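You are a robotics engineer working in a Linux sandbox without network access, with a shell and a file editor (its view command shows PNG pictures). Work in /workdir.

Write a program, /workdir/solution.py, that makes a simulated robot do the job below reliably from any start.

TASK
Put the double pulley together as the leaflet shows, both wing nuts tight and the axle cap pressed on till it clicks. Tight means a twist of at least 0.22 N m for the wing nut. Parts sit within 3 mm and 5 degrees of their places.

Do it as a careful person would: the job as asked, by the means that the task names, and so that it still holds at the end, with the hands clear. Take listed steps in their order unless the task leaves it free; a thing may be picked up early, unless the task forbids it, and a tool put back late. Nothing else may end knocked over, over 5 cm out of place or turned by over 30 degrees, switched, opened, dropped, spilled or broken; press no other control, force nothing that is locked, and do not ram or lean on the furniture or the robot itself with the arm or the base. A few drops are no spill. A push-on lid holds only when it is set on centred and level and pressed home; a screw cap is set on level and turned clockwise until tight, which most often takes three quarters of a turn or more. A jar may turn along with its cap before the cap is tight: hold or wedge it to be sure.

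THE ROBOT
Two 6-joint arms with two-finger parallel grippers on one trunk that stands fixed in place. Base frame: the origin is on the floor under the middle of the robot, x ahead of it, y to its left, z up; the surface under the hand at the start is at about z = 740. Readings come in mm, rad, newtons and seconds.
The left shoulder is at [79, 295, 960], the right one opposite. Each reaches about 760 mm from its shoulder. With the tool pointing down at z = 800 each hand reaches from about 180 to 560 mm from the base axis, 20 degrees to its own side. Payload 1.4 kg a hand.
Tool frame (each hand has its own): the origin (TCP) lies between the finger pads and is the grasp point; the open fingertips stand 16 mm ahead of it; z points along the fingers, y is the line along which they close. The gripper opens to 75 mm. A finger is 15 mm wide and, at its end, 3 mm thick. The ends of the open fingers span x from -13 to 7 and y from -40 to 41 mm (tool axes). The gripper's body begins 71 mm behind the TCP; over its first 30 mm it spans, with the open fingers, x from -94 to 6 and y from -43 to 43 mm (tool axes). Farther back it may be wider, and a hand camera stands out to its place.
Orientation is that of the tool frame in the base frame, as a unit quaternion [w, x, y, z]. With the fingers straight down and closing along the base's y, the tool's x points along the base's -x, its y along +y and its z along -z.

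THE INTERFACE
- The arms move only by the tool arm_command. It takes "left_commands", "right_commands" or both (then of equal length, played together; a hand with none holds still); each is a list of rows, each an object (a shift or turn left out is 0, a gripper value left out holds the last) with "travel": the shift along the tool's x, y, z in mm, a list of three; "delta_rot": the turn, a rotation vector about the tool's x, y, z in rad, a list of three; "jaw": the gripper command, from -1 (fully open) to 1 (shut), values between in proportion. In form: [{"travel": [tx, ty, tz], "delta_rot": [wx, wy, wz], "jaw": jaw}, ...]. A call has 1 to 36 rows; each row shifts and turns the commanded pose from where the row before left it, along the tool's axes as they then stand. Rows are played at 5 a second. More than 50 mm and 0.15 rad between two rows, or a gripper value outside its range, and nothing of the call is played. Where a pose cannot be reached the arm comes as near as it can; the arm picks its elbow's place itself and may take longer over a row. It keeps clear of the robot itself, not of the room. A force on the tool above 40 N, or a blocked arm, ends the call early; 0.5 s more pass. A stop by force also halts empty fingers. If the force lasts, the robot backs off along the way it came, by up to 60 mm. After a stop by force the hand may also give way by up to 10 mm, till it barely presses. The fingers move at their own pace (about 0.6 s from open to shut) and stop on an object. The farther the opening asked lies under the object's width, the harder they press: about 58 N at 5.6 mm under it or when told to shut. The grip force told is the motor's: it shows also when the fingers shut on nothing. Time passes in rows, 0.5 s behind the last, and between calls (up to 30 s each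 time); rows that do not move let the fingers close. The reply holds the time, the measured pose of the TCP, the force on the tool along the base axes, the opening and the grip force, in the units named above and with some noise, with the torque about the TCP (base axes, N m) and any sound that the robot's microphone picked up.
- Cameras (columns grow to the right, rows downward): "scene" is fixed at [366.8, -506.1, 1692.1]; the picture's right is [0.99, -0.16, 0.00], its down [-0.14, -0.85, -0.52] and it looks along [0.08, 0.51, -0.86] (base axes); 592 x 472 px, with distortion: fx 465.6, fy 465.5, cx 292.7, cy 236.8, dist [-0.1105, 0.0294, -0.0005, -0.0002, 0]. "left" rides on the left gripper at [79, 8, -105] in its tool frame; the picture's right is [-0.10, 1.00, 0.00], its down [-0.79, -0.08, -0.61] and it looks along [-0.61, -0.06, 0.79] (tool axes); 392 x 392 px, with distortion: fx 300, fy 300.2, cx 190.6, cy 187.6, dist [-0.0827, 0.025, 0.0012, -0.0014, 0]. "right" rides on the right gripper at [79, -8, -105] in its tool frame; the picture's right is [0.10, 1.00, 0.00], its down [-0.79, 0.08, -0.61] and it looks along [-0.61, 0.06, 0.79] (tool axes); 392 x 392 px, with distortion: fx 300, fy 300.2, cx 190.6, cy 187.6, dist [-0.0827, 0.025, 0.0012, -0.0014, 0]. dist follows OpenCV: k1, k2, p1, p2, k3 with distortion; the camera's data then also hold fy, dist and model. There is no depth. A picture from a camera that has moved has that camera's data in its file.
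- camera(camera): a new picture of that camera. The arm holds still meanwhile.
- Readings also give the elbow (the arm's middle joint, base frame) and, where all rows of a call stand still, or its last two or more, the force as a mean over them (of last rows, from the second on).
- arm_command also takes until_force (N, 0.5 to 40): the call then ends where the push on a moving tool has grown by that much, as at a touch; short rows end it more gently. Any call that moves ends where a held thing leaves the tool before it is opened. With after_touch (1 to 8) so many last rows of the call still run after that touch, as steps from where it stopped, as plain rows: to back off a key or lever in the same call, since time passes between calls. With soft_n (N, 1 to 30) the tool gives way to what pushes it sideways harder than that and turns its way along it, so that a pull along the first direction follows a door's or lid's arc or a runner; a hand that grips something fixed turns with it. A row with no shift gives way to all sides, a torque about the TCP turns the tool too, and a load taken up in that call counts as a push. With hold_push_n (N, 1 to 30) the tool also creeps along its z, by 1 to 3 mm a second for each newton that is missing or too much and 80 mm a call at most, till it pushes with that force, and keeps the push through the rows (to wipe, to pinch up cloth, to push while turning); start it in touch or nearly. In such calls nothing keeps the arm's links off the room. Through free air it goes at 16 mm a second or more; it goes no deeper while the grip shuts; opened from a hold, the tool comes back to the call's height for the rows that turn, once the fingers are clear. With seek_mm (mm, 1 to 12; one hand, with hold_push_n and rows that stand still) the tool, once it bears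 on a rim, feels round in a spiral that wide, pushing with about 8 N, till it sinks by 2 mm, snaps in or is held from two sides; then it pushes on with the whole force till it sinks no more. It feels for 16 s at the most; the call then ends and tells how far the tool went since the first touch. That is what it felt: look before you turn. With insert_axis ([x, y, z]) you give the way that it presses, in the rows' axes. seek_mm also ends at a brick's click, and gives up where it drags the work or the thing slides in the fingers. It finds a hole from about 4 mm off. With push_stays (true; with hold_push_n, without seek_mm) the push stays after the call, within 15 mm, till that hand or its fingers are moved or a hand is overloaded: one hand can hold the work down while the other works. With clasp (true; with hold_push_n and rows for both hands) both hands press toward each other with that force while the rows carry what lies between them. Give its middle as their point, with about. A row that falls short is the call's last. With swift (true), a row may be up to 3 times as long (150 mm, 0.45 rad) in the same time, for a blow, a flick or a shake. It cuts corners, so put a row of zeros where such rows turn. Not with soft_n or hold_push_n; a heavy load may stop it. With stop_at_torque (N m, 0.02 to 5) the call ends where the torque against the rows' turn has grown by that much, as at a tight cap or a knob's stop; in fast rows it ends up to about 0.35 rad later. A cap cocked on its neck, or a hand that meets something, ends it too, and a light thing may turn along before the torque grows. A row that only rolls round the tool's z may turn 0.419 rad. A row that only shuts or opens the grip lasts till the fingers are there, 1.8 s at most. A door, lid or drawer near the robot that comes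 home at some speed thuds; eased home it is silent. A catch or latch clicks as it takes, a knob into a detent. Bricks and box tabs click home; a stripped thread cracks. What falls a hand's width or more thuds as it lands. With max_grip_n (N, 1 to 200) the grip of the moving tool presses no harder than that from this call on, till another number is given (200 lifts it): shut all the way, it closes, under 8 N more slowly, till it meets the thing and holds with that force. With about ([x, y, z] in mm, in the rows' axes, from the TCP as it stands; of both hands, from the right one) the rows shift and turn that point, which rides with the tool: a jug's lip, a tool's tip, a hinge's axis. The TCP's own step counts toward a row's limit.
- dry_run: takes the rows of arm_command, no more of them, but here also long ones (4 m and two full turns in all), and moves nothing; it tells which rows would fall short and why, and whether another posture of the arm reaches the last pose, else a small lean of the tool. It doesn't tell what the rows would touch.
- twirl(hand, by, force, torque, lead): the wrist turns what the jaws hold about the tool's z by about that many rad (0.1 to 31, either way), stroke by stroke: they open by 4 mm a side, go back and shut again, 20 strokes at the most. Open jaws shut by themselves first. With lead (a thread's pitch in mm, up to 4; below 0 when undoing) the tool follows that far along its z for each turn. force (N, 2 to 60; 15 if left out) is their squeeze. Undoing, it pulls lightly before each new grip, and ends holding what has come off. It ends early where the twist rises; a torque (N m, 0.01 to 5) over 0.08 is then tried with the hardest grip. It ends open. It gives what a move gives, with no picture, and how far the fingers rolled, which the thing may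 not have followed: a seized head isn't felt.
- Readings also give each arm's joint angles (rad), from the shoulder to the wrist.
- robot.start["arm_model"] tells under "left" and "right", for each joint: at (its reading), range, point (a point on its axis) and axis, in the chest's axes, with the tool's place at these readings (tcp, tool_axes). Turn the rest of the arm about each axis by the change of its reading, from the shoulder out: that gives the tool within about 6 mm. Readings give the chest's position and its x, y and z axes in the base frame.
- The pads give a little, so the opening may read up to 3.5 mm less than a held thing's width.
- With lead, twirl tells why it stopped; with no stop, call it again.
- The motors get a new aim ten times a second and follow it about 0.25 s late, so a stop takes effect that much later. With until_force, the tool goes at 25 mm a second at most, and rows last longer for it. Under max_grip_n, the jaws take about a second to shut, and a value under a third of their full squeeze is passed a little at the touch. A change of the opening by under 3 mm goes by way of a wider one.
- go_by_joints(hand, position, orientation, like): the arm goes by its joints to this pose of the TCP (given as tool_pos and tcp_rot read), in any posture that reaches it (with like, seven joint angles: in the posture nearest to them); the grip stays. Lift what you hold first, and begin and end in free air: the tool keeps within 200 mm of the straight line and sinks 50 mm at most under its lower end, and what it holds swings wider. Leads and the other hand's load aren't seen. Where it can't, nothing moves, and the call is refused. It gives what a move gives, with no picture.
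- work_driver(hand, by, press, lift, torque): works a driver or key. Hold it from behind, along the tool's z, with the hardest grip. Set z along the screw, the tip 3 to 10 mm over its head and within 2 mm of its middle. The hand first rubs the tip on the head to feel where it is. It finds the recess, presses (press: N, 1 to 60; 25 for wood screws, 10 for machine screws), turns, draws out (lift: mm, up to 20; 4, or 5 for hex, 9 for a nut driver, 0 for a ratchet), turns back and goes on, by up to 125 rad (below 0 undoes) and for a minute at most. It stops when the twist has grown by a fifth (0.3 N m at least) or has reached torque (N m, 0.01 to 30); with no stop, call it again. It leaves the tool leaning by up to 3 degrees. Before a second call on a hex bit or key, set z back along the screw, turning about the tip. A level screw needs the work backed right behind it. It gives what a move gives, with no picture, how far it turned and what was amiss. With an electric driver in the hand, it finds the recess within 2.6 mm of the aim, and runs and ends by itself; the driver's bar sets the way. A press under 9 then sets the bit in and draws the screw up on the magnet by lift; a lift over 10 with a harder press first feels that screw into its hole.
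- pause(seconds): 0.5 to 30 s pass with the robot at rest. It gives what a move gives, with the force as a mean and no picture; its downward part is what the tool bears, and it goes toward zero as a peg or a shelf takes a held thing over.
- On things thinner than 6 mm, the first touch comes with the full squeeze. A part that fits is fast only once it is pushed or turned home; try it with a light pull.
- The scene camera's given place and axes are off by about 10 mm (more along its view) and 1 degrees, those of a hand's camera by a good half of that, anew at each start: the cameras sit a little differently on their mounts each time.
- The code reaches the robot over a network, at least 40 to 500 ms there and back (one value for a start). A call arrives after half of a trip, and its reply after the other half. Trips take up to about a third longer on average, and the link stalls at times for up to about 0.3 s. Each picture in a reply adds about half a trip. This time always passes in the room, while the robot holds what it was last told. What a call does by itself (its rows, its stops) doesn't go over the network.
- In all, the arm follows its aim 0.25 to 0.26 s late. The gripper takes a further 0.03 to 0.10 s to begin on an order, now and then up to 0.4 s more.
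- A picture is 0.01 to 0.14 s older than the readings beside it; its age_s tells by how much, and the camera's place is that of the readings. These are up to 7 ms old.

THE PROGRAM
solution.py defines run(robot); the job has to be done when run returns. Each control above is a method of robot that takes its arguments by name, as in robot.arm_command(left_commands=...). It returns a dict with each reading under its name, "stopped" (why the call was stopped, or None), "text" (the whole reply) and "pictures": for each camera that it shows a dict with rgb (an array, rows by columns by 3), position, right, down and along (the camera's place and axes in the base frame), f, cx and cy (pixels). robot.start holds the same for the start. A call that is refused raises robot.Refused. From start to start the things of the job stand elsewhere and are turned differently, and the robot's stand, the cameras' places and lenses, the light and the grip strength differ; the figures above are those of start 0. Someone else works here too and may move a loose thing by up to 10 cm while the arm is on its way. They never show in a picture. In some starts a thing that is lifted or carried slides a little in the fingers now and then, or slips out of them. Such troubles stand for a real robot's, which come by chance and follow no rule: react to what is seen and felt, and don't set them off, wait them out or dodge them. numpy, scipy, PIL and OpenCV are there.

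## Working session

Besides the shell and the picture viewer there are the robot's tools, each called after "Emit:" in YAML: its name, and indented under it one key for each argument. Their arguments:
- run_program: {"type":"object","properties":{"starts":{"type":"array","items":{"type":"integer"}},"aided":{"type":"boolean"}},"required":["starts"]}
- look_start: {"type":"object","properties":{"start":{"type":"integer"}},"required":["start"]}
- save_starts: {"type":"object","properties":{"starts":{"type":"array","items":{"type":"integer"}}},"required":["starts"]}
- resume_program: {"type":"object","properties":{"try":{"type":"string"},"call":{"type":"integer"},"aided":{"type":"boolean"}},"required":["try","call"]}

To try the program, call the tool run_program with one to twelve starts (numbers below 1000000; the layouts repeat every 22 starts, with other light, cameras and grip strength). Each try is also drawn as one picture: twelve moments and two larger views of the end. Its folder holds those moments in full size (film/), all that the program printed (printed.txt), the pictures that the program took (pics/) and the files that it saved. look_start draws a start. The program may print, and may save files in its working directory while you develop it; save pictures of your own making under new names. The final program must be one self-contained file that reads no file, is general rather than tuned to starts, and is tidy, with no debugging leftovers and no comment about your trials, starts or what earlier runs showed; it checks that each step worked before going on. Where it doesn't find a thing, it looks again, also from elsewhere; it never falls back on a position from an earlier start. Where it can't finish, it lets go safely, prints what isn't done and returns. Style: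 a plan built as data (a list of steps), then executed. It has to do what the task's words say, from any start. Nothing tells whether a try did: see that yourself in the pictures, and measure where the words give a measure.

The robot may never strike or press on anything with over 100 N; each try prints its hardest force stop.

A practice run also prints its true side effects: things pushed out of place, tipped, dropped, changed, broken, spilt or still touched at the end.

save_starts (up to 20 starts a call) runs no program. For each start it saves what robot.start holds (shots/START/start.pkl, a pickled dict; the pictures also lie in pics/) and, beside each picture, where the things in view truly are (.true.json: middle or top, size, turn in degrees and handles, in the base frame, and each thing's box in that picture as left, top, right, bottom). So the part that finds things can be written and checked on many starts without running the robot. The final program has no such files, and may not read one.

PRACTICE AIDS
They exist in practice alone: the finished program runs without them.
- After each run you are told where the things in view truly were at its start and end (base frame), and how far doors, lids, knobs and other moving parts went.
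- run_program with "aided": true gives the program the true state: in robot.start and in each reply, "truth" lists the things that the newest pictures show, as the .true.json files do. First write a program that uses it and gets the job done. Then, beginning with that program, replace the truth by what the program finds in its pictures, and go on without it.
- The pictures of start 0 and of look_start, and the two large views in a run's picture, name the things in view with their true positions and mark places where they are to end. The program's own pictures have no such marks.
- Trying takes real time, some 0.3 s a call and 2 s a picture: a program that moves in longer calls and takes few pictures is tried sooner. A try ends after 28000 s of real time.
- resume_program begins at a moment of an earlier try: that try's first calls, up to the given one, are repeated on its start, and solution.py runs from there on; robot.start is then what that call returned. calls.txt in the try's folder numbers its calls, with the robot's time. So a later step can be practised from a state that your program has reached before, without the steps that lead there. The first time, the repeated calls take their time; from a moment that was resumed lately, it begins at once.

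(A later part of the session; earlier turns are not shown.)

```bash
cd /workdir && wc -l src/*.py && cat src/a_geometry.py src/b_arm.py
```

```text
  142 src/a_geometry.py
  297 src/b_arm.py
  102 src/c_view.py
  156 src/cc_shapes.py
  213 src/d_find.py
  113 src/e_calibrate.py
   97 src/f_grasp.py
  375 src/g_handle.py
  145 src/h_fasten.py
   59 src/i_plan.py
 1699 total
"""Puts the double pulley together as its leaflet shows.

Both hands first survey the table. The survey finds the parts and also calibrates each
arm and its camera. The frame is then set where both hands reach it, and the steps of
PLAN (at the end of the file) are carried out, each one checked before the next.

Lengths are in mm, angles in rad, forces in N; places are in the robot's base frame.
"""
from collections import Counter
from contextlib import suppress
from dataclasses import dataclass, field, replace
from itertools import permutations, product

import cv2
import numpy as np
from scipy import ndimage, spatial
from scipy.spatial.transform import Rotation

DEG = np.pi / 180


class Trouble(Exception):
    """A step did not work out."""


class Slipped(Trouble):
    """A part has left the hand that held it."""


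class Lost(Trouble):
    """A part is not where it was last seen."""


# --------------------------------------------------------------------------- geometry

UP = np.array([0.0, 0.0, 1.0])
FINGERS_DOWN = np.diag([-1.0, 1.0, -1.0])


def spin(axis, angle):
    """Rotation matrix about base axis 0, 1 or 2, or a stack of them."""
    angle = np.asarray(angle, float)
    i, j, k = axis, (axis + 1) % 3, (axis + 2) % 3
    matrix = np.zeros(angle.shape + (3, 3))
    matrix[..., i, i] = 1
    matrix[..., j, j] = matrix[..., k, k] = np.cos(angle)
    matrix[..., k, j] = np.sin(angle)
    matrix[..., j, k] = -np.sin(angle)
    return matrix


def rotation(vector):
    return Rotation.from_rotvec(vector).as_matrix()


def rotation_vector(matrix):
    return Rotation.from_matrix(matrix).as_rotvec()


def direction(angle):
    """Level unit vector(s) at that angle from the x axis."""
    angle = np.asarray(angle, float)
    return np.stack([np.cos(angle), np.sin(angle), np.zeros_like(angle)], -1)


def bearing(vector):
    return np.arctan2(vector[1], vector[0])


def wrapped(angle, period=2 * np.pi):
    return (angle + period / 2) % period - period / 2


def apart(a, b):
    """Level distance between points."""
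    return np.linalg.norm(np.asarray(a)[..., :2] - np.asarray(b)[..., :2], axis=-1)


def at_height(point, z):
    return np.array([point[0], point[1], z], float)


def attitude(heading, lean=0.0, toward=None):
    """Fingers down, the camera looking along heading, the fingertips leant toward a bearing."""
    toward = heading if toward is None else toward
    return spin(2, toward) @ spin(1, -lean) @ spin(2, heading - toward) @ FINGERS_DOWN


class Pose:
    """A place p and axes R; pose @ pose chains two, pose(points) maps points."""

    def __init__(self, p, R=np.eye(3)):
        self.p, self.R = np.array(p, float), np.array(R, float)

    def __matmul__(self, other):
        return Pose(self.p + self.R @ other.p, self.R @ other.R)

    def __call__(self, points):
        return np.asarray(points, float) @ self.R.T + self.p

    def __add__(self, shift):
        return Pose(self.p + shift, self.R)

    def inverse(self):
        return Pose(-self.R.T @ self.p, self.R.T)

    def standing(self, z):
        """The same place and turn, but upright and at that height."""
        return Pose(at_height(self.p, z), spin(2, self.yaw))

    @property
    def yaw(self):
        return bearing(self.R[:, 0])

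    @property
    def heading(self):
        """Of a tool: the way that its camera looks."""
        return bearing(self.R[:, 1]) - np.pi / 2


def distinct(poses):
    """The poses without those that are much like an earlier one."""
    kept = []
    for pose in poses:
        if all(np.linalg.norm(pose.p - other.p) > 3 or abs(wrapped(pose.yaw - other.yaw)) > 3 * DEG for other in kept):
            kept.append(pose)
    return kept


def rectangle(half):
    """Points all round a level rectangle about the origin."""
    corners = np.array([[1, 1], [-1, 1], [-1, -1], [1, -1], [1, 1]]) * half
    return np.array([np.interp(np.arange(0, 4, 1 / 80), range(5), column) for column in [*corners.T, np.zeros(5)]]).T


def least_squares(residuals, x, rounds=1, step=1e-3):
    """Gauss-Newton steps with a numerical Jacobian."""
    for _ in range(rounds):
        now = residuals(x)
        jacobian = np.array([residuals(x + d) - now for d in np.eye(len(x)) * step]).T / step
        x = x - np.linalg.solve(jacobian.T @ jacobian, jacobian.T @ now)
    return x


# --------------------------------------------------------------------------- the arms

UPPER_ARM, FOREARM, WRIST = 264.0, np.array([-60.0, 0.0, 245.0]), 74.0
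SHOULDER_OUT, HAND = 20.0, np.array([44.0, 0.0, 166.3])
JOINT_LOW = np.array([-2.4, -1.50, 0.45, -1.50, -1.45, -2.0])
JOINT_HIGH = np.array([2.4, 2.00, 3.00, 1.50, 1.45, 2.0])
TIP = 16.0                      # the fingertips' lead over the grasp point
FULL_OPENING = 75.0
OPEN_TIPS = np.array([[6.0, -39.15, 15.7], [6.0, 39.15, 15.7]])     # the corners that the camera sees
ROW_TRAVEL, ROW_TURN, ROWS_PER_CALL = 45.0, 0.14, 36
CRUISE = 850.0                  # height of the tool on its way across the table

# What calibration finds out about an arm: (usual value, spread) of each figure.
ERROR_MODEL = {
    "zero": (np.zeros(6), np.array([0.7, 1.2, 1.2, 3, 3, 3]) * DEG),
    "sag": (np.array([0.08, -0.12, 0.95, 0.2]) * DEG, np.array([0.02, 0.04, 0.15, 0.1]) * DEG),
    "shift": (np.zeros(3), np.full(3, 4.0)),
    "tilt": (np.array([0.25, -0.55]) * DEG, np.full(2, 0.3 * DEG)),
    "camera_shift": (np.zeros(3), np.full(3, 5.0)),
    "camera_turn": (np.zeros(3), np.full(3, 0.5 * DEG)),
}
ERROR_COUNT = sum(len(usual) for usual, _ in ERROR_MODEL.values())
MID_POSTURE = np.array([0.0, 0.8, 1.6, 0.74, 0.0, 0.0])


def forward(q):
    """Place and axes of the tool, seen from the arm's base, for joint angles q (one set or a stack)."""
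    axes = spin(2, q[..., 0])
    place = axes @ [SHOULDER_OUT, 0, 0]
    for bend, link in ((q[..., 1], [0, 0, UPPER_ARM]), (q[..., 2], FOREARM),
                       (q[..., 3] - np.pi, [0, 0, -WRIST])):
        axes = axes @ spin(1, bend)
        place = place + axes @ link
    axes = axes @ spin(0, q[..., 4]) @ FINGERS_DOWN @ spin(2, q[..., 5])
    return place + axes @ HAND, axes


def wrist_angles(axes):
    """Pitch, side lean and roll of tool axes that are given in the arm's own plane."""
    pitch, side = np.arctan2(axes[0, 2], -axes[2, 2]), np.arcsin(np.clip(axes[1, 2], -1, 1))
    rest = (spin(1, -pitch) @ spin(0, side) @ FINGERS_DOWN).T @ axes
    return pitch, side, np.arctan2(rest[1, 0], rest[0, 0])


def joints_for(base, pose):
    """Joint angles for a tool pose; the elbow comes out straight where it is too far."""
    pose = base.inverse() @ pose
    wrist = pose(-HAND)
    swing = bearing(wrist)
    pitch, side, roll = wrist_angles(spin(2, -swing) @ pose.R)
    out = np.hypot(*wrist[:2]) - WRIST * np.sin(pitch) - SHOULDER_OUT
    up = wrist[2] + WRIST * np.cos(pitch)
    forearm = np.linalg.norm(FOREARM)
    cosine = (out ** 2 + up ** 2 - UPPER_ARM ** 2 - forearm ** 2) / (2 * UPPER_ARM * forearm)
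    bend = np.arccos(np.clip(cosine, -1, 1))
    shoulder = np.arctan2(out, up) - np.arctan2(forearm * np.sin(bend), UPPER_ARM + forearm * np.cos(bend))
    elbow = bend + np.arctan2(-FOREARM[0], FOREARM[2])
    return np.array([swing, shoulder, elbow, np.pi - pitch - shoulder - elbow, side, roll])


def joint_errors(q, errors):
    """How far the links truly stand from the motors' readings: zero points and sag."""
    shoulder, elbow = q[..., 1], q[..., 1] + q[..., 2]
    pitch = np.pi - elbow - q[..., 3]
    on_elbow = 1.55 * np.sin(pitch) + 0.0186 * (FOREARM[2] * np.sin(elbow) + FOREARM[0] * np.cos(elbow)) - 4.5
    on_shoulder = on_elbow + 0.0294 * UPPER_ARM * np.sin(shoulder) - 4.0
    total = np.broadcast_to(errors["zero"], q.shape).copy()
    total[..., 1:5] += errors["sag"] * np.stack([on_shoulder, on_elbow, np.sin(pitch), np.sin(q[..., 4])], -1)
    return total


class Arm:
    """One arm with its hand. Poses are true ones unless they are called read or aim."""

    def __init__(self, robot, name):
        self.robot, self.name = robot, name
        self.side = side = 1 if name == "left" else -1
        self.base = Pose([60, 300 * side, 960])
        self.mount = Pose([79.2, 7.75 * side, -104.7], Rotation.from_matrix(np.array(
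            [[-0.0974 * side, 0.9952, 0], [-0.7867, -0.077 * side, -0.6125],
             [-0.6096, -0.0597 * side, 0.7905]]).T).as_matrix())
        self.set_errors(np.zeros(ERROR_COUNT))
        self.reply = robot.start
        self.reading_bias, self.wood = np.zeros(3), np.zeros(3)
        self.aim = self.read_pose()
        self.parked, self.adrift, self.clicks = False, False, 0

    # Calibration

    def set_errors(self, scores):
        """Takes the arm's errors as multiples of their spreads."""
        self.scores, self.errors, at = np.array(scores), {}, 0
        for key, (usual, spread) in ERROR_MODEL.items():
            self.errors[key] = usual + spread * scores[at:at + len(usual)]
            at += len(usual)
        tilt = rotation(np.r_[self.errors["tilt"] * [self.side, 1], 0])
        drift = tilt @ forward(MID_POSTURE + self.errors["zero"])[0] - forward(MID_POSTURE)[0]
        self.true_base = Pose(self.base.p + self.errors["shift"] - drift, tilt)
        self.true_mount = Pose(self.mount.p + self.errors["camera_shift"],
                               rotation(self.errors["camera_turn"]) @ self.mount.R)

    def true_tool(self, q):
        place, axes = forward(q + joint_errors(q, self.errors))
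        return self.true_base(place), self.true_base.R @ axes

    def read_joints_for(self, pose):
        true = joints_for(self.true_base, pose)
        return true - joint_errors(true - joint_errors(true, self.errors), self.errors)

    def as_read(self, pose):
        return self.base @ Pose(*forward(self.read_joints_for(pose)))

    def room(self, pose):
        """How far the joints stay from their working limits; below zero is out of reach."""
        q = self.read_joints_for(pose)
        return min((q - JOINT_LOW).min(), (JOINT_HIGH - q).min())

    # Readings

    def read_pose(self):
        w, x, y, z = self.reply[f"{self.name}_tcp_rot"]
        return Pose(self.reply[f"{self.name}_tool_pos"] + self.reading_bias,
                    Rotation.from_quat([x, y, z, w]).as_matrix())

    @property
    def pose(self):
        return Pose(*self.true_tool(joints_for(self.base, self.read_pose())))

    @property
    def aimed(self):
        """The pose in which the tool would come to rest without friction or load."""
        return Pose(*self.true_tool(joints_for(self.base, self.aim)))

    @property
    def opening(self):
        return self.reply[f"{self.name}_width"]

    @property
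    def force(self):
        return np.array(self.reply[f"{self.name}_force"])

    @property
    def torque(self):
        """With which something resists a clockwise turn of the hand."""
        return self.reply[f"{self.name}_moment"][2]

    def bearing_of(self, point):
        return bearing(point - self.base.p)

    def look(self):
        picture = self.robot.camera(camera=self.name)["pictures"][self.name]
        axes = np.array([picture["right"], picture["down"], picture["along"]]).T
        tool = Pose(picture["position"], Rotation.from_matrix(axes).as_matrix()) @ self.mount.inverse()
        self.reading_bias += 0.3 * (tool.p - self.read_pose().p)
        return View(self, picture, joints_for(self.base, tool))

    # Motion

    def play(self, aims, opening=None, **options):
        """Plays one row for each aim. Tells whether all were played without a stop."""
        self.parked = False
        for first in range(0, len(aims), ROWS_PER_CALL):
            rows, before = [], self.aim
            for aim in aims[first:first + ROWS_PER_CALL]:
                step, self.aim = self.aim.inverse() @ aim, aim
                rows.append({"travel": step.p.round(4).tolist(),
                             "delta_rot": rotation_vector(step.R).round(7).tolist()})
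                if opening is not None:
                    rows[-1]["jaw"] = float(np.clip(1 - 2 * opening / FULL_OPENING, -1, 1))
            try:
                self.reply = self.robot.arm_command(**{f"{self.name}_commands": rows}, **options)
            except self.robot.Refused as refusal:
                self.aim = before
                raise Trouble(f"the {self.name} arm refused a move: {refusal}") from refusal
            stopped, heard = self.reply["stopped"], str(self.reply.get("heard"))
            self.clicks += "snap" in heard or "click" in heard
            if stopped or "out of reach" in self.reply["text"]:
                self.aim, self.adrift = self.read_pose(), True
            if stopped and "left the tool" in stopped:
                raise Slipped(f"it slipped out of the {self.name} hand")
            if stopped:
                return False
        return True

    def move(self, aims, opening=None):
        """Plays rows that are not meant to be stopped, and comes to rest."""
        if not self.play(aims + aims[-1:], opening):
            raise Trouble(f"the {self.name} arm was {self.reply['stopped']}")

    def to_polar(self, pose):
        offset = pose.p - self.base.p
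        swing = bearing(offset)
        return np.r_[swing, np.hypot(*offset[:2]), offset[2], wrist_angles(spin(2, -swing) @ pose.R)]

    def from_polar(self, polar):
        swing, out, up, pitch, side, roll = polar
        return Pose(self.base.p + out * direction(swing) + up * UP,
                    spin(2, swing) @ spin(1, -pitch) @ spin(0, side) @ FINGERS_DOWN @ spin(2, roll))

    def route(self, start, goal, travel, turn=ROW_TURN):
        """Aims that lead round the arm's base from one pose to another, easing in and out."""
        a, b = self.to_polar(start), self.to_polar(goal)
        change = np.abs(b - a)
        length = np.linalg.norm([change[0] * max(a[1], b[1]), change[1], change[2]])
        count = int(1.35 * max(length / travel, (change[0] + np.linalg.norm(change[3:])) / turn)) + 1
        share = np.arange(1, count + 1) / count
        aims = []
        for part in share - 0.3 * np.sin(2 * np.pi * share) / (2 * np.pi):
            polar = a + part * (b - a)
            while self.read_joints_for(self.from_polar(polar))[2] < JOINT_LOW[2] - 0.04 and polar[1] > 200:
                polar[1] -= 1
            aims.append(self.as_read(self.from_polar(polar)))
        return aims

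    def go(self, *goals, travel=ROW_TRAVEL, opening=None):
        """Moves through free air by way of these poses."""
        start, aims = self.aimed, []
        for goal in goals:
            aims += self.route(start, goal, travel)
            start = goal
        self.move(aims, opening)

    def rise(self):
        if self.pose.p[2] < CRUISE - 15:
            self.go(Pose(at_height(self.pose.p, CRUISE), self.pose.R), travel=25)

    def renew_aim(self):
        """Rows only add up, so the robot's aim drifts from ours; naming the pose outright puts that right."""
        x, y, z, w = Rotation.from_matrix(self.aim.R).as_quat()
        with suppress(self.robot.Refused):
            self.reply = self.robot.go_by_joints(hand=self.name, position=self.aim.p.tolist(), orientation=[w, x, y, z],
                                                 like=list(self.reply[f"{self.name}_joint angles"]))
            self.adrift = False

    def fly(self, goal, opening=None):
        """Rises clear of everything on the table, crosses it and comes down to a pose."""
        self.rise()
        if self.adrift:
            self.renew_aim()
        self.go(Pose(at_height(goal.p, max(CRUISE, goal.p[2] + 12)), goal.R), goal, travel=35, opening=opening)

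    def steer(self, goal, travel=10.0, level=False):
        """Moves the aim by what the tool is short of the goal, which also takes up friction."""
        now, wanted = self.read_pose(), self.as_read(goal)
        shift, turn = wanted.p - now.p, rotation_vector(wanted.R @ now.R.T)
        self.shift(at_height(shift, 0) if level else shift, travel, turn)

    def shift(self, shift, travel=10.0, turn=np.zeros(3)):
        count = int(max(np.linalg.norm(shift) / travel, np.linalg.norm(turn) / ROW_TURN)) + 1
        self.move([Pose(self.aim.p + shift * share, rotation(turn * share) @ self.aim.R)
                   for share in np.arange(1, count + 1) / count])

    def lag(self):
        """How far the tool stays above its aim; this grows as it presses on something."""
        return self.read_pose().p[2] - self.aim.p[2]

    def touch_down(self, most):
        """Goes on down till the tool bears lightly on something. Tells whether it does."""
        free = self.lag()
        for _ in range(int(np.ceil(most / 4))):
            self.shift(-4 * UP, travel=2.1)
            if self.lag() > free + 3:
                return True
        return False

    def feel_round(self):
        """Lets a held part that bears on a post's top feel for the post in a spiral."""
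        self.play([self.aim] * 2, hold_push_n=4, seek_mm=4, insert_axis=(-UP @ self.pose.R).round(4).tolist())
        self.aim, self.adrift = self.read_pose(), True

    def press(self, depth):
        """Sinks the aim below a tool that bears on something, till that clicks or the aim is so deep."""
        free, clicks = self.lag(), self.clicks
        while self.clicks == clicks and self.lag() < free + depth and self.force[2] < 28:
            self.shift(-6 * UP, travel=3.1)
        self.shift(-6 * UP, travel=3.1)
        self.shift((self.lag() - free) * UP)

    def relax(self):
        """Takes the aim back to where the tool is, so that it neither pushes nor twists."""
        now = self.read_pose()
        self.shift(now.p - self.aim.p, turn=rotation_vector(now.R @ self.aim.R.T))

    def set_jaws(self, opening):
        self.move([self.aim], opening)

    def twist(self, goal, opening, turn, **options):
        """Sets the jaws, then turns the hand briskly to a pose. Tells whether nothing stopped it."""
        aims = self.route(self.aimed, goal, ROW_TRAVEL, turn)
        return self.play([self.aim] + aims + aims[-1:], opening, swift=True, **options)

    def park(self):
        if not self.parked:
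            self.fly(self.from_polar([45 * DEG * self.side, 270, -40, 0, 0, 0]), FULL_OPENING)
            self.parked = self.adrift = True
```

```bash
cd /workdir && cat src/f_grasp.py src/i_plan.py
```

```text
# --------------------------------------------------------------------------- choosing grasps

@dataclass(frozen=True)
class Grip:
    width: float                # across which the fingers close
    tip: float                  # height of the fingertips over the part's underside
    lengthwise: bool = False    # the pads must lie along the part's length


GRIPS = {
    "frame": Grip(8, 24), "spacer": Grip(16, 0), "wheel": Grip(52, 0), "cap": Grip(18, 0),
    "wing nut": Grip(16, 0, True), "eye plate": Grip(59, -8, True), "cheek plate": Grip(59, -8, True),
}
CAMERA_BODY, CAMERA_SIZE = np.array([81.5, 0.0, -128.0]), 22.0
LEANS = np.array([0, 6, 11, 18, 25, 32, 38, 43, 47, 51]) * DEG
SLIGHT_LEAN = 12 * DEG
RELEASE = 12.0                  # by how much the fingers open to let go


def clearance(tool, width, opening, obstacles):
    """Roughly how far the fingers and the camera stay from obstacles, given by their top edges."""
    local = tool.inverse()(obstacles)
    x, y, z = local.T
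    up = TIP - z
    outside = opening / 2 + 3 + np.maximum(0.28 * up, 0.42 * up - 10)
    fingers = np.max([x - 7, (z - 22 - x) * 0.7, -up, (np.abs(y) - outside) * 0.9, width / 2 - 3 - np.abs(y)], 0)
    return min(fingers.min(), np.linalg.norm(local - CAMERA_BODY, axis=1).min() - CAMERA_SIZE)


@dataclass
class Grasp:
    arm: Arm
    held: Pose                  # the part, seen from the tool
    width: float
    tip: float
    opening: float              # of the fingers on their way down
    makeshift: bool             # good enough to shift the part, but not to fit it
    cost: float

    def tool_for(self, pose):
        return pose @ self.held.inverse()

    def centre(self):
        """Takes it that the part lies midway between the fingers."""
        across = at_height(self.arm.pose.R[:, 1], 0) @ self.arm.pose.R
        self.held = self.held + across * -self.held.p[1] / across[1]

    def cost_at(self, pose, obstacles):
        """What speaks against setting the part down at a pose."""
        return grasp_cost(self.arm, self.tool_for(pose), self.width, self.width + RELEASE, obstacles)


def grasp_cost(arm, tool, width, opening, obstacles):
    """Small for a tool pose that is well within reach and clear of other things."""
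    room = arm.room(tool)
    if room < 0:
        return np.inf
    tight = max(0.0, 5 - clearance(tool, width, opening, obstacles))
    return 0.06 * tight ** 2 + 2.5 * max(0.0, 0.22 - room)


def approaches(part, outward):
    """Headings, leans and side leans from which a part can be gripped, and how askew it then lies."""
    headings = outward + np.arange(-110, 111, 10) * DEG
    if not GRIPS[part.kind].lengthwise:
        return [(heading, lean, 0, 0) for heading in headings for lean in LEANS]
    ways = [(part.pose.yaw + turn, lean, side * DEG, 0) for turn in (0, np.pi) for lean in LEANS
            for side in ((0,) if part.kind == "wing nut" else (0, 5, -5, 10, -10))]
    if part.kind == "wing nut":
        ways += [(heading, lean, 0, abs(wrapped(heading - part.pose.yaw, np.pi)))
                 for heading in headings for lean in LEANS[LEANS > SLIGHT_LEAN]]
    return ways


def grasps(arms, part, obstacles):
    """The ways to take hold of a part, the best one first. In a tray's corner it is nipped just above the rim."""
    grip, found = GRIPS[part.kind], []
    styles = [(grip.tip, 18, 0.5, 0), (grip.tip, 10, 0.5, 0.15), (grip.tip, 18, 0.9, 0.8)]
    over_rim = TRAY_RIM + 0.5 - part.pose.p[2]
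    if 10 < over_rim < part.solids[0].top - 1:
        styles.append((over_rim, 10, 0.5, 1.5))
    for arm in arms:
        outward = arm.bearing_of(part.pose.p)
        for heading, lean, side, skew in approaches(part, outward):
            axes = attitude(heading, lean) @ spin(0, side)
            effort = 2 * (lean + abs(side)) + (lean > SLIGHT_LEAN) + skew + 0.1 * abs(wrapped(heading - outward))
            for tip, spare, depth, penalty in styles:
                height = tip + TIP * np.cos(lean) + 6.5 * np.sin(lean)
                tool = Pose(part.pose.p + height * UP - depth * TIP * at_height(axes[:, 2], 0), axes)
                opening = min(FULL_OPENING, max(grip.width, 38 * np.sin(skew)) + spare)
                cost = grasp_cost(arm, tool, grip.width, opening, obstacles) + effort + penalty + apart(tool.p, arm.base.p) / 1000
                if cost < np.inf:
                    makeshift = lean > SLIGHT_LEAN or tip > grip.tip
                    found.append(Grasp(arm, tool.inverse() @ part.pose, grip.width, tip, opening, makeshift, cost))
    return sorted(found, key=lambda grasp: grasp.cost)


# --------------------------------------------------------------------------- the plan

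@dataclass(frozen=True)
class Step:
    text: str
    skill: callable
    arguments: tuple = ()


PLAN = [
    Step("stand the frame between the arms", Assembly.set_out_frame),
    Step("put a lower spacer on the first post", Assembly.slip_on, ("spacer", -1, 4)),
    Step("put a lower spacer on the second post", Assembly.slip_on, ("spacer", 1, 4)),
    Step("put the lower wheel on the axle", Assembly.slip_on, ("wheel", 0, 4)),
    Step("lay the eye plate on", Assembly.slip_on, ("eye plate", 0, 18)),
    Step("put an upper spacer on the first post", Assembly.slip_on, ("spacer", -1, 22)),
    Step("put an upper spacer on the second post", Assembly.slip_on, ("spacer", 1, 22)),
    Step("put the upper wheel on the axle", Assembly.slip_on, ("wheel", 0, 22)),
    Step("lay the cheek plate on", Assembly.slip_on, ("cheek plate", 0, 36)),
    Step("start a wing nut on the first post", Assembly.start_nut, (-1,)),
    Step("start a wing nut on the second post", Assembly.start_nut, (1,)),
    Step("tighten the first wing nut", Assembly.tighten, (-1,)),
    Step("tighten the second wing nut", Assembly.tighten, (1,)),
    Step("set the cap on the axle", Assembly.set_cap),
    Step("press the cap till it clicks", Assembly.press_cap),
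]
ATTEMPTS = 5


def carry_out(job, step):
    """Does one step. After any trouble the hands are freed and the table is surveyed anew for the next go."""
    job.seat = None
    for attempt in range(ATTEMPTS):
        try:
            if attempt or not job.surveys:
                job.survey()
            step.skill(job, *step.arguments)
            return True
        except Trouble as trouble:
            print(f"Trying to {step.text}: {trouble}.")
            job.free_hands()
    return False


def run(robot):
    job, steps = Assembly(robot), list(PLAN)
    while steps and carry_out(job, steps[0]):
        steps.pop(0)
    try:
        for arm in job.arms:
            arm.park()
    except Trouble as trouble:
        print(f"While withdrawing: {trouble}.")
    if steps:
        print("Not done: " + "; ".join(step.text for step in steps) + ".")
    else:
        print("The pulley is put together, its wing nuts are tight and its cap has clicked.")
```

```bash
cd /workdir && cat src/g_handle.py
```

```text
# --------------------------------------------------------------------------- handling parts

WORK_SPOT, WORK_HALF = np.array([300.0, 0.0, TABLE]), np.array([58.0, 132.0])
HOVER = 32.0                    # height over a grasp from which the part is looked at
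LOOK_LEVEL = 72.0               # of the fingertips when the hand looks at the pulley
TAP_OFFSETS = [np.zeros(3)] * 2 + [1.8 * direction(2.4 * count) for count in range(5)]
PLATE_LEAD = 0.9                # by which a plate gets ahead of the hand as it is set on, for it droops

# Each hand's views of the table: swing toward the middle, distance from the arm's base,
# height, turn of the camera toward the middle, and lean of the fingers.
SURVEY = [
    (-50, 320, 860, 45, 0), (-30, 440, 900, 85, 0), (-20, 540, 860, 85, 20), (-10, 500, 860, 85, 20),
    (0, 500, 860, 85, 20), (10, 540, 860, 85, 20), (30, 540, 900, 85, 20), (40, 380, 900, 85, 0),
    (10, 380, 900, 85, 0), (-10, 320, 900, 85, 0), (-20, 220, 900, 0, 0), (-20, 440, 900, 0, 38),
    (-10, 540, 900, 0, 38), (10, 540, 900, 0, 38), (15, 400, 900, 0, 0), (50, 330, 890, 0, 0),
    (40, 260, 900, -45, 0), (30, 380, 860, -85, 0), (20, 540, 860, -85, 20), (-20, 500, 900, -85, 20),
    (0, 320, 900, -85, 0), (-30, 320, 900, -85, 0),
]


def turned(part, pose, degrees):
    """The poses to try for a part; a wing nut may be turned either way by up to so many degrees."""
    turns = range(-degrees, degrees + 1, 12) if part.kind == "wing nut" else [0]
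    return [pose @ Pose(np.zeros(3), spin(2, turn * DEG)) for turn in turns]


def best_outline(view, part, guesses, reach, rise=0.0, covers=()):
    turn = 0.0 if part.kind in ("spacer", "wheel", "cap") else 6 * DEG
    return max((fit_outline([view], part.solids, guess, reach, turn, rise, covers) for guess in guesses), key=lambda fit: fit[1])


def in_work_area(points, margin=0.0):
    return (np.abs(points - WORK_SPOT)[..., :2] < WORK_HALF + margin).all(-1)


class Handling:
    """The two arms, what is known of the table, and the skills to shift parts on it."""

    def __init__(self, robot):
        self.arms = [Arm(robot, name) for name in ("left", "right")]
        self.pulley, self.loose, self.trays = Part("frame"), [], []
        self.wanted = Counter(KIT)          # the parts that are still to be fitted
        self.snags, self.duds = [], []      # where the fingers met something, and where they found nothing
        self.carried = None                 # the part that is being carried, and its grasp
        self.seat = None                    # the place on the frame to which the present step has brought a part
        self.surveys = 0

    def other(self, arm):
        return self.arms[arm is self.arms[0]]

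    def obstacles(self, *but):
        return np.concatenate([part.outline() for part in [self.pulley, *self.loose] if part not in but]
                              + [tray.rim() for tray in self.trays] + self.snags + [np.zeros((1, 3))])

    def survey(self):
        """Looks over the whole table, each time from somewhat other places, and finds what is on it."""
        views, stagger = [], 5 * np.sin(2.4 * self.surveys)
        for arm in self.arms:
            self.other(arm).park()
            arm.rise()
            for swing, out, height, turn, lean in SURVEY:
                swing, turn = -arm.side * DEG * np.array([swing + stagger, turn])
                arm.go(Pose(at_height(arm.base.p + out * direction(swing), height), attitude(swing + turn, lean * DEG, swing)),
                       opening=FULL_OPENING)
                views.append(arm.look())
        if not self.surveys:
            calibrate(self.arms, views)
        self.surveys += 1
        table = TableMap(views)
        found, self.loose = table.parts(self.pulley)
        self.trays, self.snags = table.trays, []
        if not found:
            raise Lost("the frame is nowhere to be seen")
        self.pulley = found[0]

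    def stock(self, kind):
        """The surest loose parts of a kind, as many as are wanted."""

        def doubt(part):
            return 0.3 * sum(apart(part.pose.p, dud) < 15 for dud in self.duds) - part.merit

        return sorted((part for part in self.loose if part.kind == kind), key=doubt)[:self.wanted[kind]]

    def choose(self, kind):
        if not self.stock(kind):
            raise Lost(f"no {kind} is to be seen")
        return min(self.stock(kind), key=lambda part: apart(part.pose.p, self.pulley.pose.p) + 1000 * (part.merit < SURE_FIT))

    # Picking up and putting down

    def refit(self, view, part, covers=(), rise=0.0):
        """Corrects a part's pose from a view, searching farther round it if the outline is faint."""

        def fit(guesses, reach):
            return best_outline(view, part, guesses, reach, rise, covers)

        def shown(pose):
            return view.shows(replace(part, pose=pose).outline()).mean()

        pose, strength = fit(turned(part, part.pose, 84), 5)
        if strength < SURE_FIT:
            places = [part.pose + [x, y, 0] for x, y in product(range(-14, 15, 7), repeat=2)]
            guesses = [guess for place in places if shown(place) >= 0.8 * shown(part.pose) for guess in turned(part, place, 84)]
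            other, better = fit([fit(guesses, 4)[0]], 2)
            if better > strength + 0.05:
                pose, strength = other, better
        if strength < GOOD_FIT:
            raise Lost(f"the {part.kind} is not where it was")
        part.pose = pose

    def refit_pulley(self, view, pulley, covers=()):
        pulley.pose = pulley.pose.standing(TABLE)
        self.refit(view, pulley, covers, rise=1.5)

    def refit_held(self, view, part, grasp):
        """Sees how far a part has slid or turned between the fingers."""
        grasp.centre()
        part.pose, strength = best_outline(view, part, turned(part, view.tool @ grasp.held, 24), (5, 1), 2.0 * (grasp.tip != 0))
        if strength < GOOD_FIT:
            raise Lost(f"the {part.kind} does not lie well in the fingers")
        grasp.held = view.tool.inverse() @ part.pose

    def pick_up(self, part, grasp):
        """Closes the fingers on a part. Tells whether they hold it; if not, the grasp needs a second thought."""
        arm, planned = grasp.arm, part.pose
        self.other(arm).park()
        arm.fly(grasp.tool_for(planned) + HOVER * UP, grasp.opening)
        self.refit(arm.look(), part)
        if apart(part.pose.p, planned.p) > 10 or abs(wrapped(part.pose.yaw - planned.yaw)) > 15 * DEG:
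            return False
        goal = grasp.tool_for(part.pose)
        on_floor = part.pose.p[2] + grasp.tip < TRAY_FLOOR + 2
        for height in (16, 6 - min(grasp.tip, 0)) if on_floor else (16, 7, 2, 0):
            arm.steer(goal + height * UP)
        for again in range(3 * on_floor):
            if not again or arm.pose.p[2] > goal.p[2] + 4 - min(grasp.tip, 0):
                arm.touch_down(16)
        short, tips = arm.pose.p[2] - goal.p[2], arm.pose([[0, side * (grasp.opening / 2 + 2), TIP] for side in (-1, 1)])
        if short < 6.5 - min(grasp.tip, 0):
            arm.set_jaws(0)
            if arm.opening < grasp.width - 4:
                raise Lost(f"the fingers did not close on the {part.kind}")
            if arm.opening < grasp.width + 0.3 or part.kind == "wing nut" and grasp.makeshift:
                self.carried, grasp.held = (part, grasp), arm.pose.inverse() @ (part.pose + short * UP * (grasp.tip == 0))
                grasp.centre()
                return True
            arm.set_jaws(max(grasp.opening, arm.opening + RELEASE))
        self.snags.append(tips)
        return False

    def let_go(self, arm):
        held, self.carried = arm.opening, None
        arm.set_jaws(held + RELEASE + 1)
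        if arm.opening < held + RELEASE / 3:
            raise Trouble(f"the {arm.name} hand's fingers are hemmed in")
        arm.shift(HOVER * UP, travel=12)

    def put_down(self, part, grasp, pose):
        arm, goal = grasp.arm, grasp.tool_for(pose)
        arm.fly(goal + 25 * UP)
        arm.steer(goal + (7 - min(grasp.tip, 0)) * UP)
        arm.touch_down(20)
        part.pose = (arm.pose @ grasp.held).standing(pose.p[2])
        arm.shift(4 * UP)
        self.let_go(arm)

    def free_spots(self, part, near, margin):
        """Places on the bare table with room for a part, the one nearest to a place first."""
        spots = np.array([(x, y, TABLE) for x in range(250, 520, 20) for y in range(-420, 421, 20)])
        room = spatial.cKDTree(self.obstacles(part)[:, :2]).query(spots[:, :2])[0]
        taken = [tray.holds(spots) for tray in self.trays] + [in_work_area(spots, margin - 15), room < margin]
        spots = spots[~np.any(taken, 0)]
        return spots[np.argsort(apart(spots, near))]

    def bring_near(self, part, grasp):
        """Sets a held part down where the same hand can take it again from straight above."""
        arm, obstacles = grasp.arm, self.obstacles(part)
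        size = apart(part.outline(), part.pose.p).max()
        for margin in (30, 20, 12):
            for spot in self.free_spots(part, arm.base.p + 380 * direction(-0.3 * arm.side), size + margin):
                ahead = arm.bearing_of(spot) - grasp.tool_for(Pose(spot)).heading
                for turn in (0, 20, -20, 40, -40, 60, -60) if 230 < apart(spot, arm.base.p) < 440 else ():
                    pose = Pose(spot, spin(2, ahead + turn * DEG))
                    if grasp.cost_at(pose, obstacles) < 0.1:
                        return self.put_down(part, grasp, pose)
        raise Trouble(f"there is no room to set the {part.kind} down")

    def take(self, part, makeshift=False):
        """Picks a part up. Unless a makeshift grasp will do, it is brought nearer first if need be."""
        try:
            for _ in range(8):
                found = grasps(self.arms, part, self.obstacles(part))
                if not found:
                    raise Trouble(f"the {part.kind} is out of reach")
                if self.pick_up(part, found[0]):
                    if makeshift or not found[0].makeshift:
                        return found[0]
                    self.bring_near(part, found[0])
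            raise Trouble(f"no good hold was found on the {part.kind}")
        except Trouble:
            self.duds.append(part.pose.p)
            raise

    def free_hands(self):
        """Sets down what is still carried, lets go of all else and lifts both hands."""
        for _ in range(3):
            try:
                if self.carried and self.carried[1].arm.opening > 2:
                    self.bring_near(*self.carried)
                self.carried = None
                for arm in self.arms:
                    if not arm.parked:
                        arm.relax()
                        arm.set_jaws(arm.opening + RELEASE)
                        arm.rise()
                return
            except Trouble as trouble:
                print(f"While freeing the hands: {trouble}.")

    # Fitting parts

    def seat_turn(self, part, grasp, post, level):
        """How a held part is best turned against the frame for the hand to set it on a post."""
        spot, outline = np.array([post * POST_SPACING, 0, level + 2]), self.pulley.outline()
        obstacles = np.r_[self.obstacles(part, self.pulley), outline[apart(outline, self.pulley.pose(spot)) > POST + 1]]

        def cost(turn):
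            pose = self.pulley.pose @ Pose(spot, spin(2, turn))
            return 3 * grasp.cost_at(pose, obstacles) + 0.3 * abs(grasp.tool_for(pose).R[:, 0] @ self.pulley.pose.R[:, 0])

        return min(np.arange(0, 360, 180 if "plate" in part.kind else 10) * DEG, key=cost)

    def line_up(self, part, grasp, over, offset):
        """Steers a held part by sight till it hangs just over the posts; over(gap) is the tool's pose for that."""
        arm, blind = grasp.arm, "plate" in part.kind

        def measure():
            view = arm.look()
            self.refit_held(view, part, grasp)
            self.refit_pulley(view, self.pulley, [(part.solids, part.pose)])

        if blind:
            aside = over(0).R[:, 1] * np.sign(over(0).R[0, 1])
            for distance in (82, 70):       # the way back takes up the joints' play
                arm.steer(over(18) + distance * at_height(aside, 0), travel=25)
            measure()
            offset = offset + PLATE_LEAD * at_height(over(0).R[:, 0], 0)
            arm.steer(over(16) + offset, travel=25)
        else:
            arm.steer(over(12) + offset)
            measure()
        arm.steer(over(6) + offset)
        arm.steer(over(2.5) + offset)
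        for _ in range(3):
            if not blind:
                measure()
            if apart(arm.pose.p, over(0).p + offset) < 0.8:
                break
            arm.steer(over(2.5) + offset, level=True)

    def find_post(self, part, grasp, seat, top):
        """Taps a held part on a post till it slides on."""
        arm = grasp.arm

        def over(gap):
            return grasp.tool_for(self.pulley.pose @ Pose(at_height(seat.p, top + gap), seat.R))

        def gap():
            return arm.pose.p[2] - over(0).p[2]

        self.seat = seat
        arm.fly(over(26))
        for offset in TAP_OFFSETS:
            self.line_up(part, grasp, over, offset)
            arm.shift(-(gap() + 8) * UP, travel=2.5)
            missed_by = gap()
            if missed_by > -3:
                arm.feel_round()
            if gap() <= -3:
                self.carried = None
                if missed_by > -3:          # the frame may have been drawn along
                    arm.steer(over(gap()), travel=4, level=True)
                return
            if grasp.tip == 0:
                sight = grasp.held.p - arm.true_mount.p
                grasp.held.p += sight * missed_by / sight[2]
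            arm.shift(20 * UP)
            arm.renew_aim()
        raise Trouble(f"the {part.kind} does not go onto its post")

    def slide_down(self, arm, goal):
        """Lowers a part along its post as far as it goes, and rocks it where it catches."""
        for count in range(6):
            axes = rotation(2.5 * DEG * direction(2.4 * count) * (count > 0)) @ goal.R
            free, height = arm.lag(), np.inf
            while goal.p[2] + 2.5 < arm.pose.p[2] < height - 2:
                height = arm.pose.p[2]
                arm.steer(Pose(at_height(goal.p, max(height - 9, goal.p[2])), axes), travel=4)
            if arm.pose.p[2] < goal.p[2] + 4:
                return
            arm.shift((arm.lag() - free) * UP)

    def on_post(self, post, level=0.0):
        return self.pulley.pose([post * POST_SPACING, 0, level])

    def upright(self, post, level):
        """The pose of a hand that looks straight ahead, with its fingertips at a level about a post."""
        return Pose(self.on_post(post, level + TIP), attitude(0.0))

    def hover(self, post, opening):
        """Brings the nearer hand over a post, ready to look at it, and parks the other."""
        arm = min(self.arms, key=lambda arm: apart(self.on_post(post), arm.base.p))
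        self.other(arm).park()
        arm.fly(self.upright(post, LOOK_LEVEL), opening)
        return arm

    def may_be_on(self, kind):
        """Whether an earlier go at the present step took a part to the frame that is no longer lying about."""
        return self.seat is not None and sum(part.merit > SURE_FIT for part in self.stock(kind)) < self.wanted[kind]

    def sits(self, arm, kind, least):
        """Looks whether a part sits on its seat, and counts it to the pulley if so."""
        solids = [solid.moved(self.seat.p[0], self.seat.p[2], self.seat.R[0, 0] < 0) for solid in SHAPES[kind]]
        view, whole = arm.look(), replace(self.pulley, fitted=self.pulley.fitted + solids)
        try:
            self.refit_pulley(view, whole)
        except Lost:
            return False
        if fit_outline([view], solids, whole.pose, 0.6, covers=[(whole.solids, whole.pose)])[1] < least:
            return False
        self.pulley = whole
        return True

    def slip_on(self, kind, post, level):
        """Slips a part down a post, or a plate down all three, onto what is there already."""
        if not (self.may_be_on(kind) and self.sits(self.hover(post, FULL_OPENING), kind, 0.42)):
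            part = self.choose(kind)
            grasp = self.take(part)
            seat = Pose([post * POST_SPACING, 0, level], spin(2, self.seat_turn(part, grasp, post, level)))
            self.find_post(part, grasp, seat, POST_TOP[1 if "plate" in kind else post])
            self.slide_down(grasp.arm, grasp.tool_for(self.pulley.pose @ seat) + 2 * UP)
            self.let_go(grasp.arm)
            self.loose.remove(part)
            if not self.sits(grasp.arm, kind, GOOD_FIT):
                raise Lost(f"the {kind} does not sit in its place")
        self.wanted[kind] -= 1

    def clear_work_area(self):
        """Shifts aside the parts that lie where the frame is to stand."""
        for kind in KIT:
            for part in self.stock(kind):
                if in_work_area(part.outline()).any():
                    self.bring_near(part, self.take(part, makeshift=True))

    def set_out_frame(self):
        """Stands the frame crosswise between the arms."""
        self.clear_work_area()
        frame = self.pulley
        for _ in range(3):
            obstacles = self.obstacles(frame)
            options = [(grasp, Pose(WORK_SPOT, spin(2, turn * np.pi / 2)))
                       for grasp in grasps(self.arms, frame, obstacles)[:150] for turn in (1, -1)]
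            if not options:
                raise Trouble("the frame is out of reach")
            grasp, pose = min(options, key=lambda option: option[0].cost + option[0].cost_at(option[1], obstacles))
            if self.pick_up(frame, grasp):
                break
        else:
            raise Trouble("no good hold was found on the frame")
        self.put_down(frame, grasp, pose)
        self.refit_pulley(grasp.arm.look(), frame)
        if apart(frame.pose.p, pose.p) > 20 or abs(wrapped(frame.pose.yaw - pose.yaw)) > 20 * DEG:
            raise Trouble("the frame did not come to stand where it should")
```

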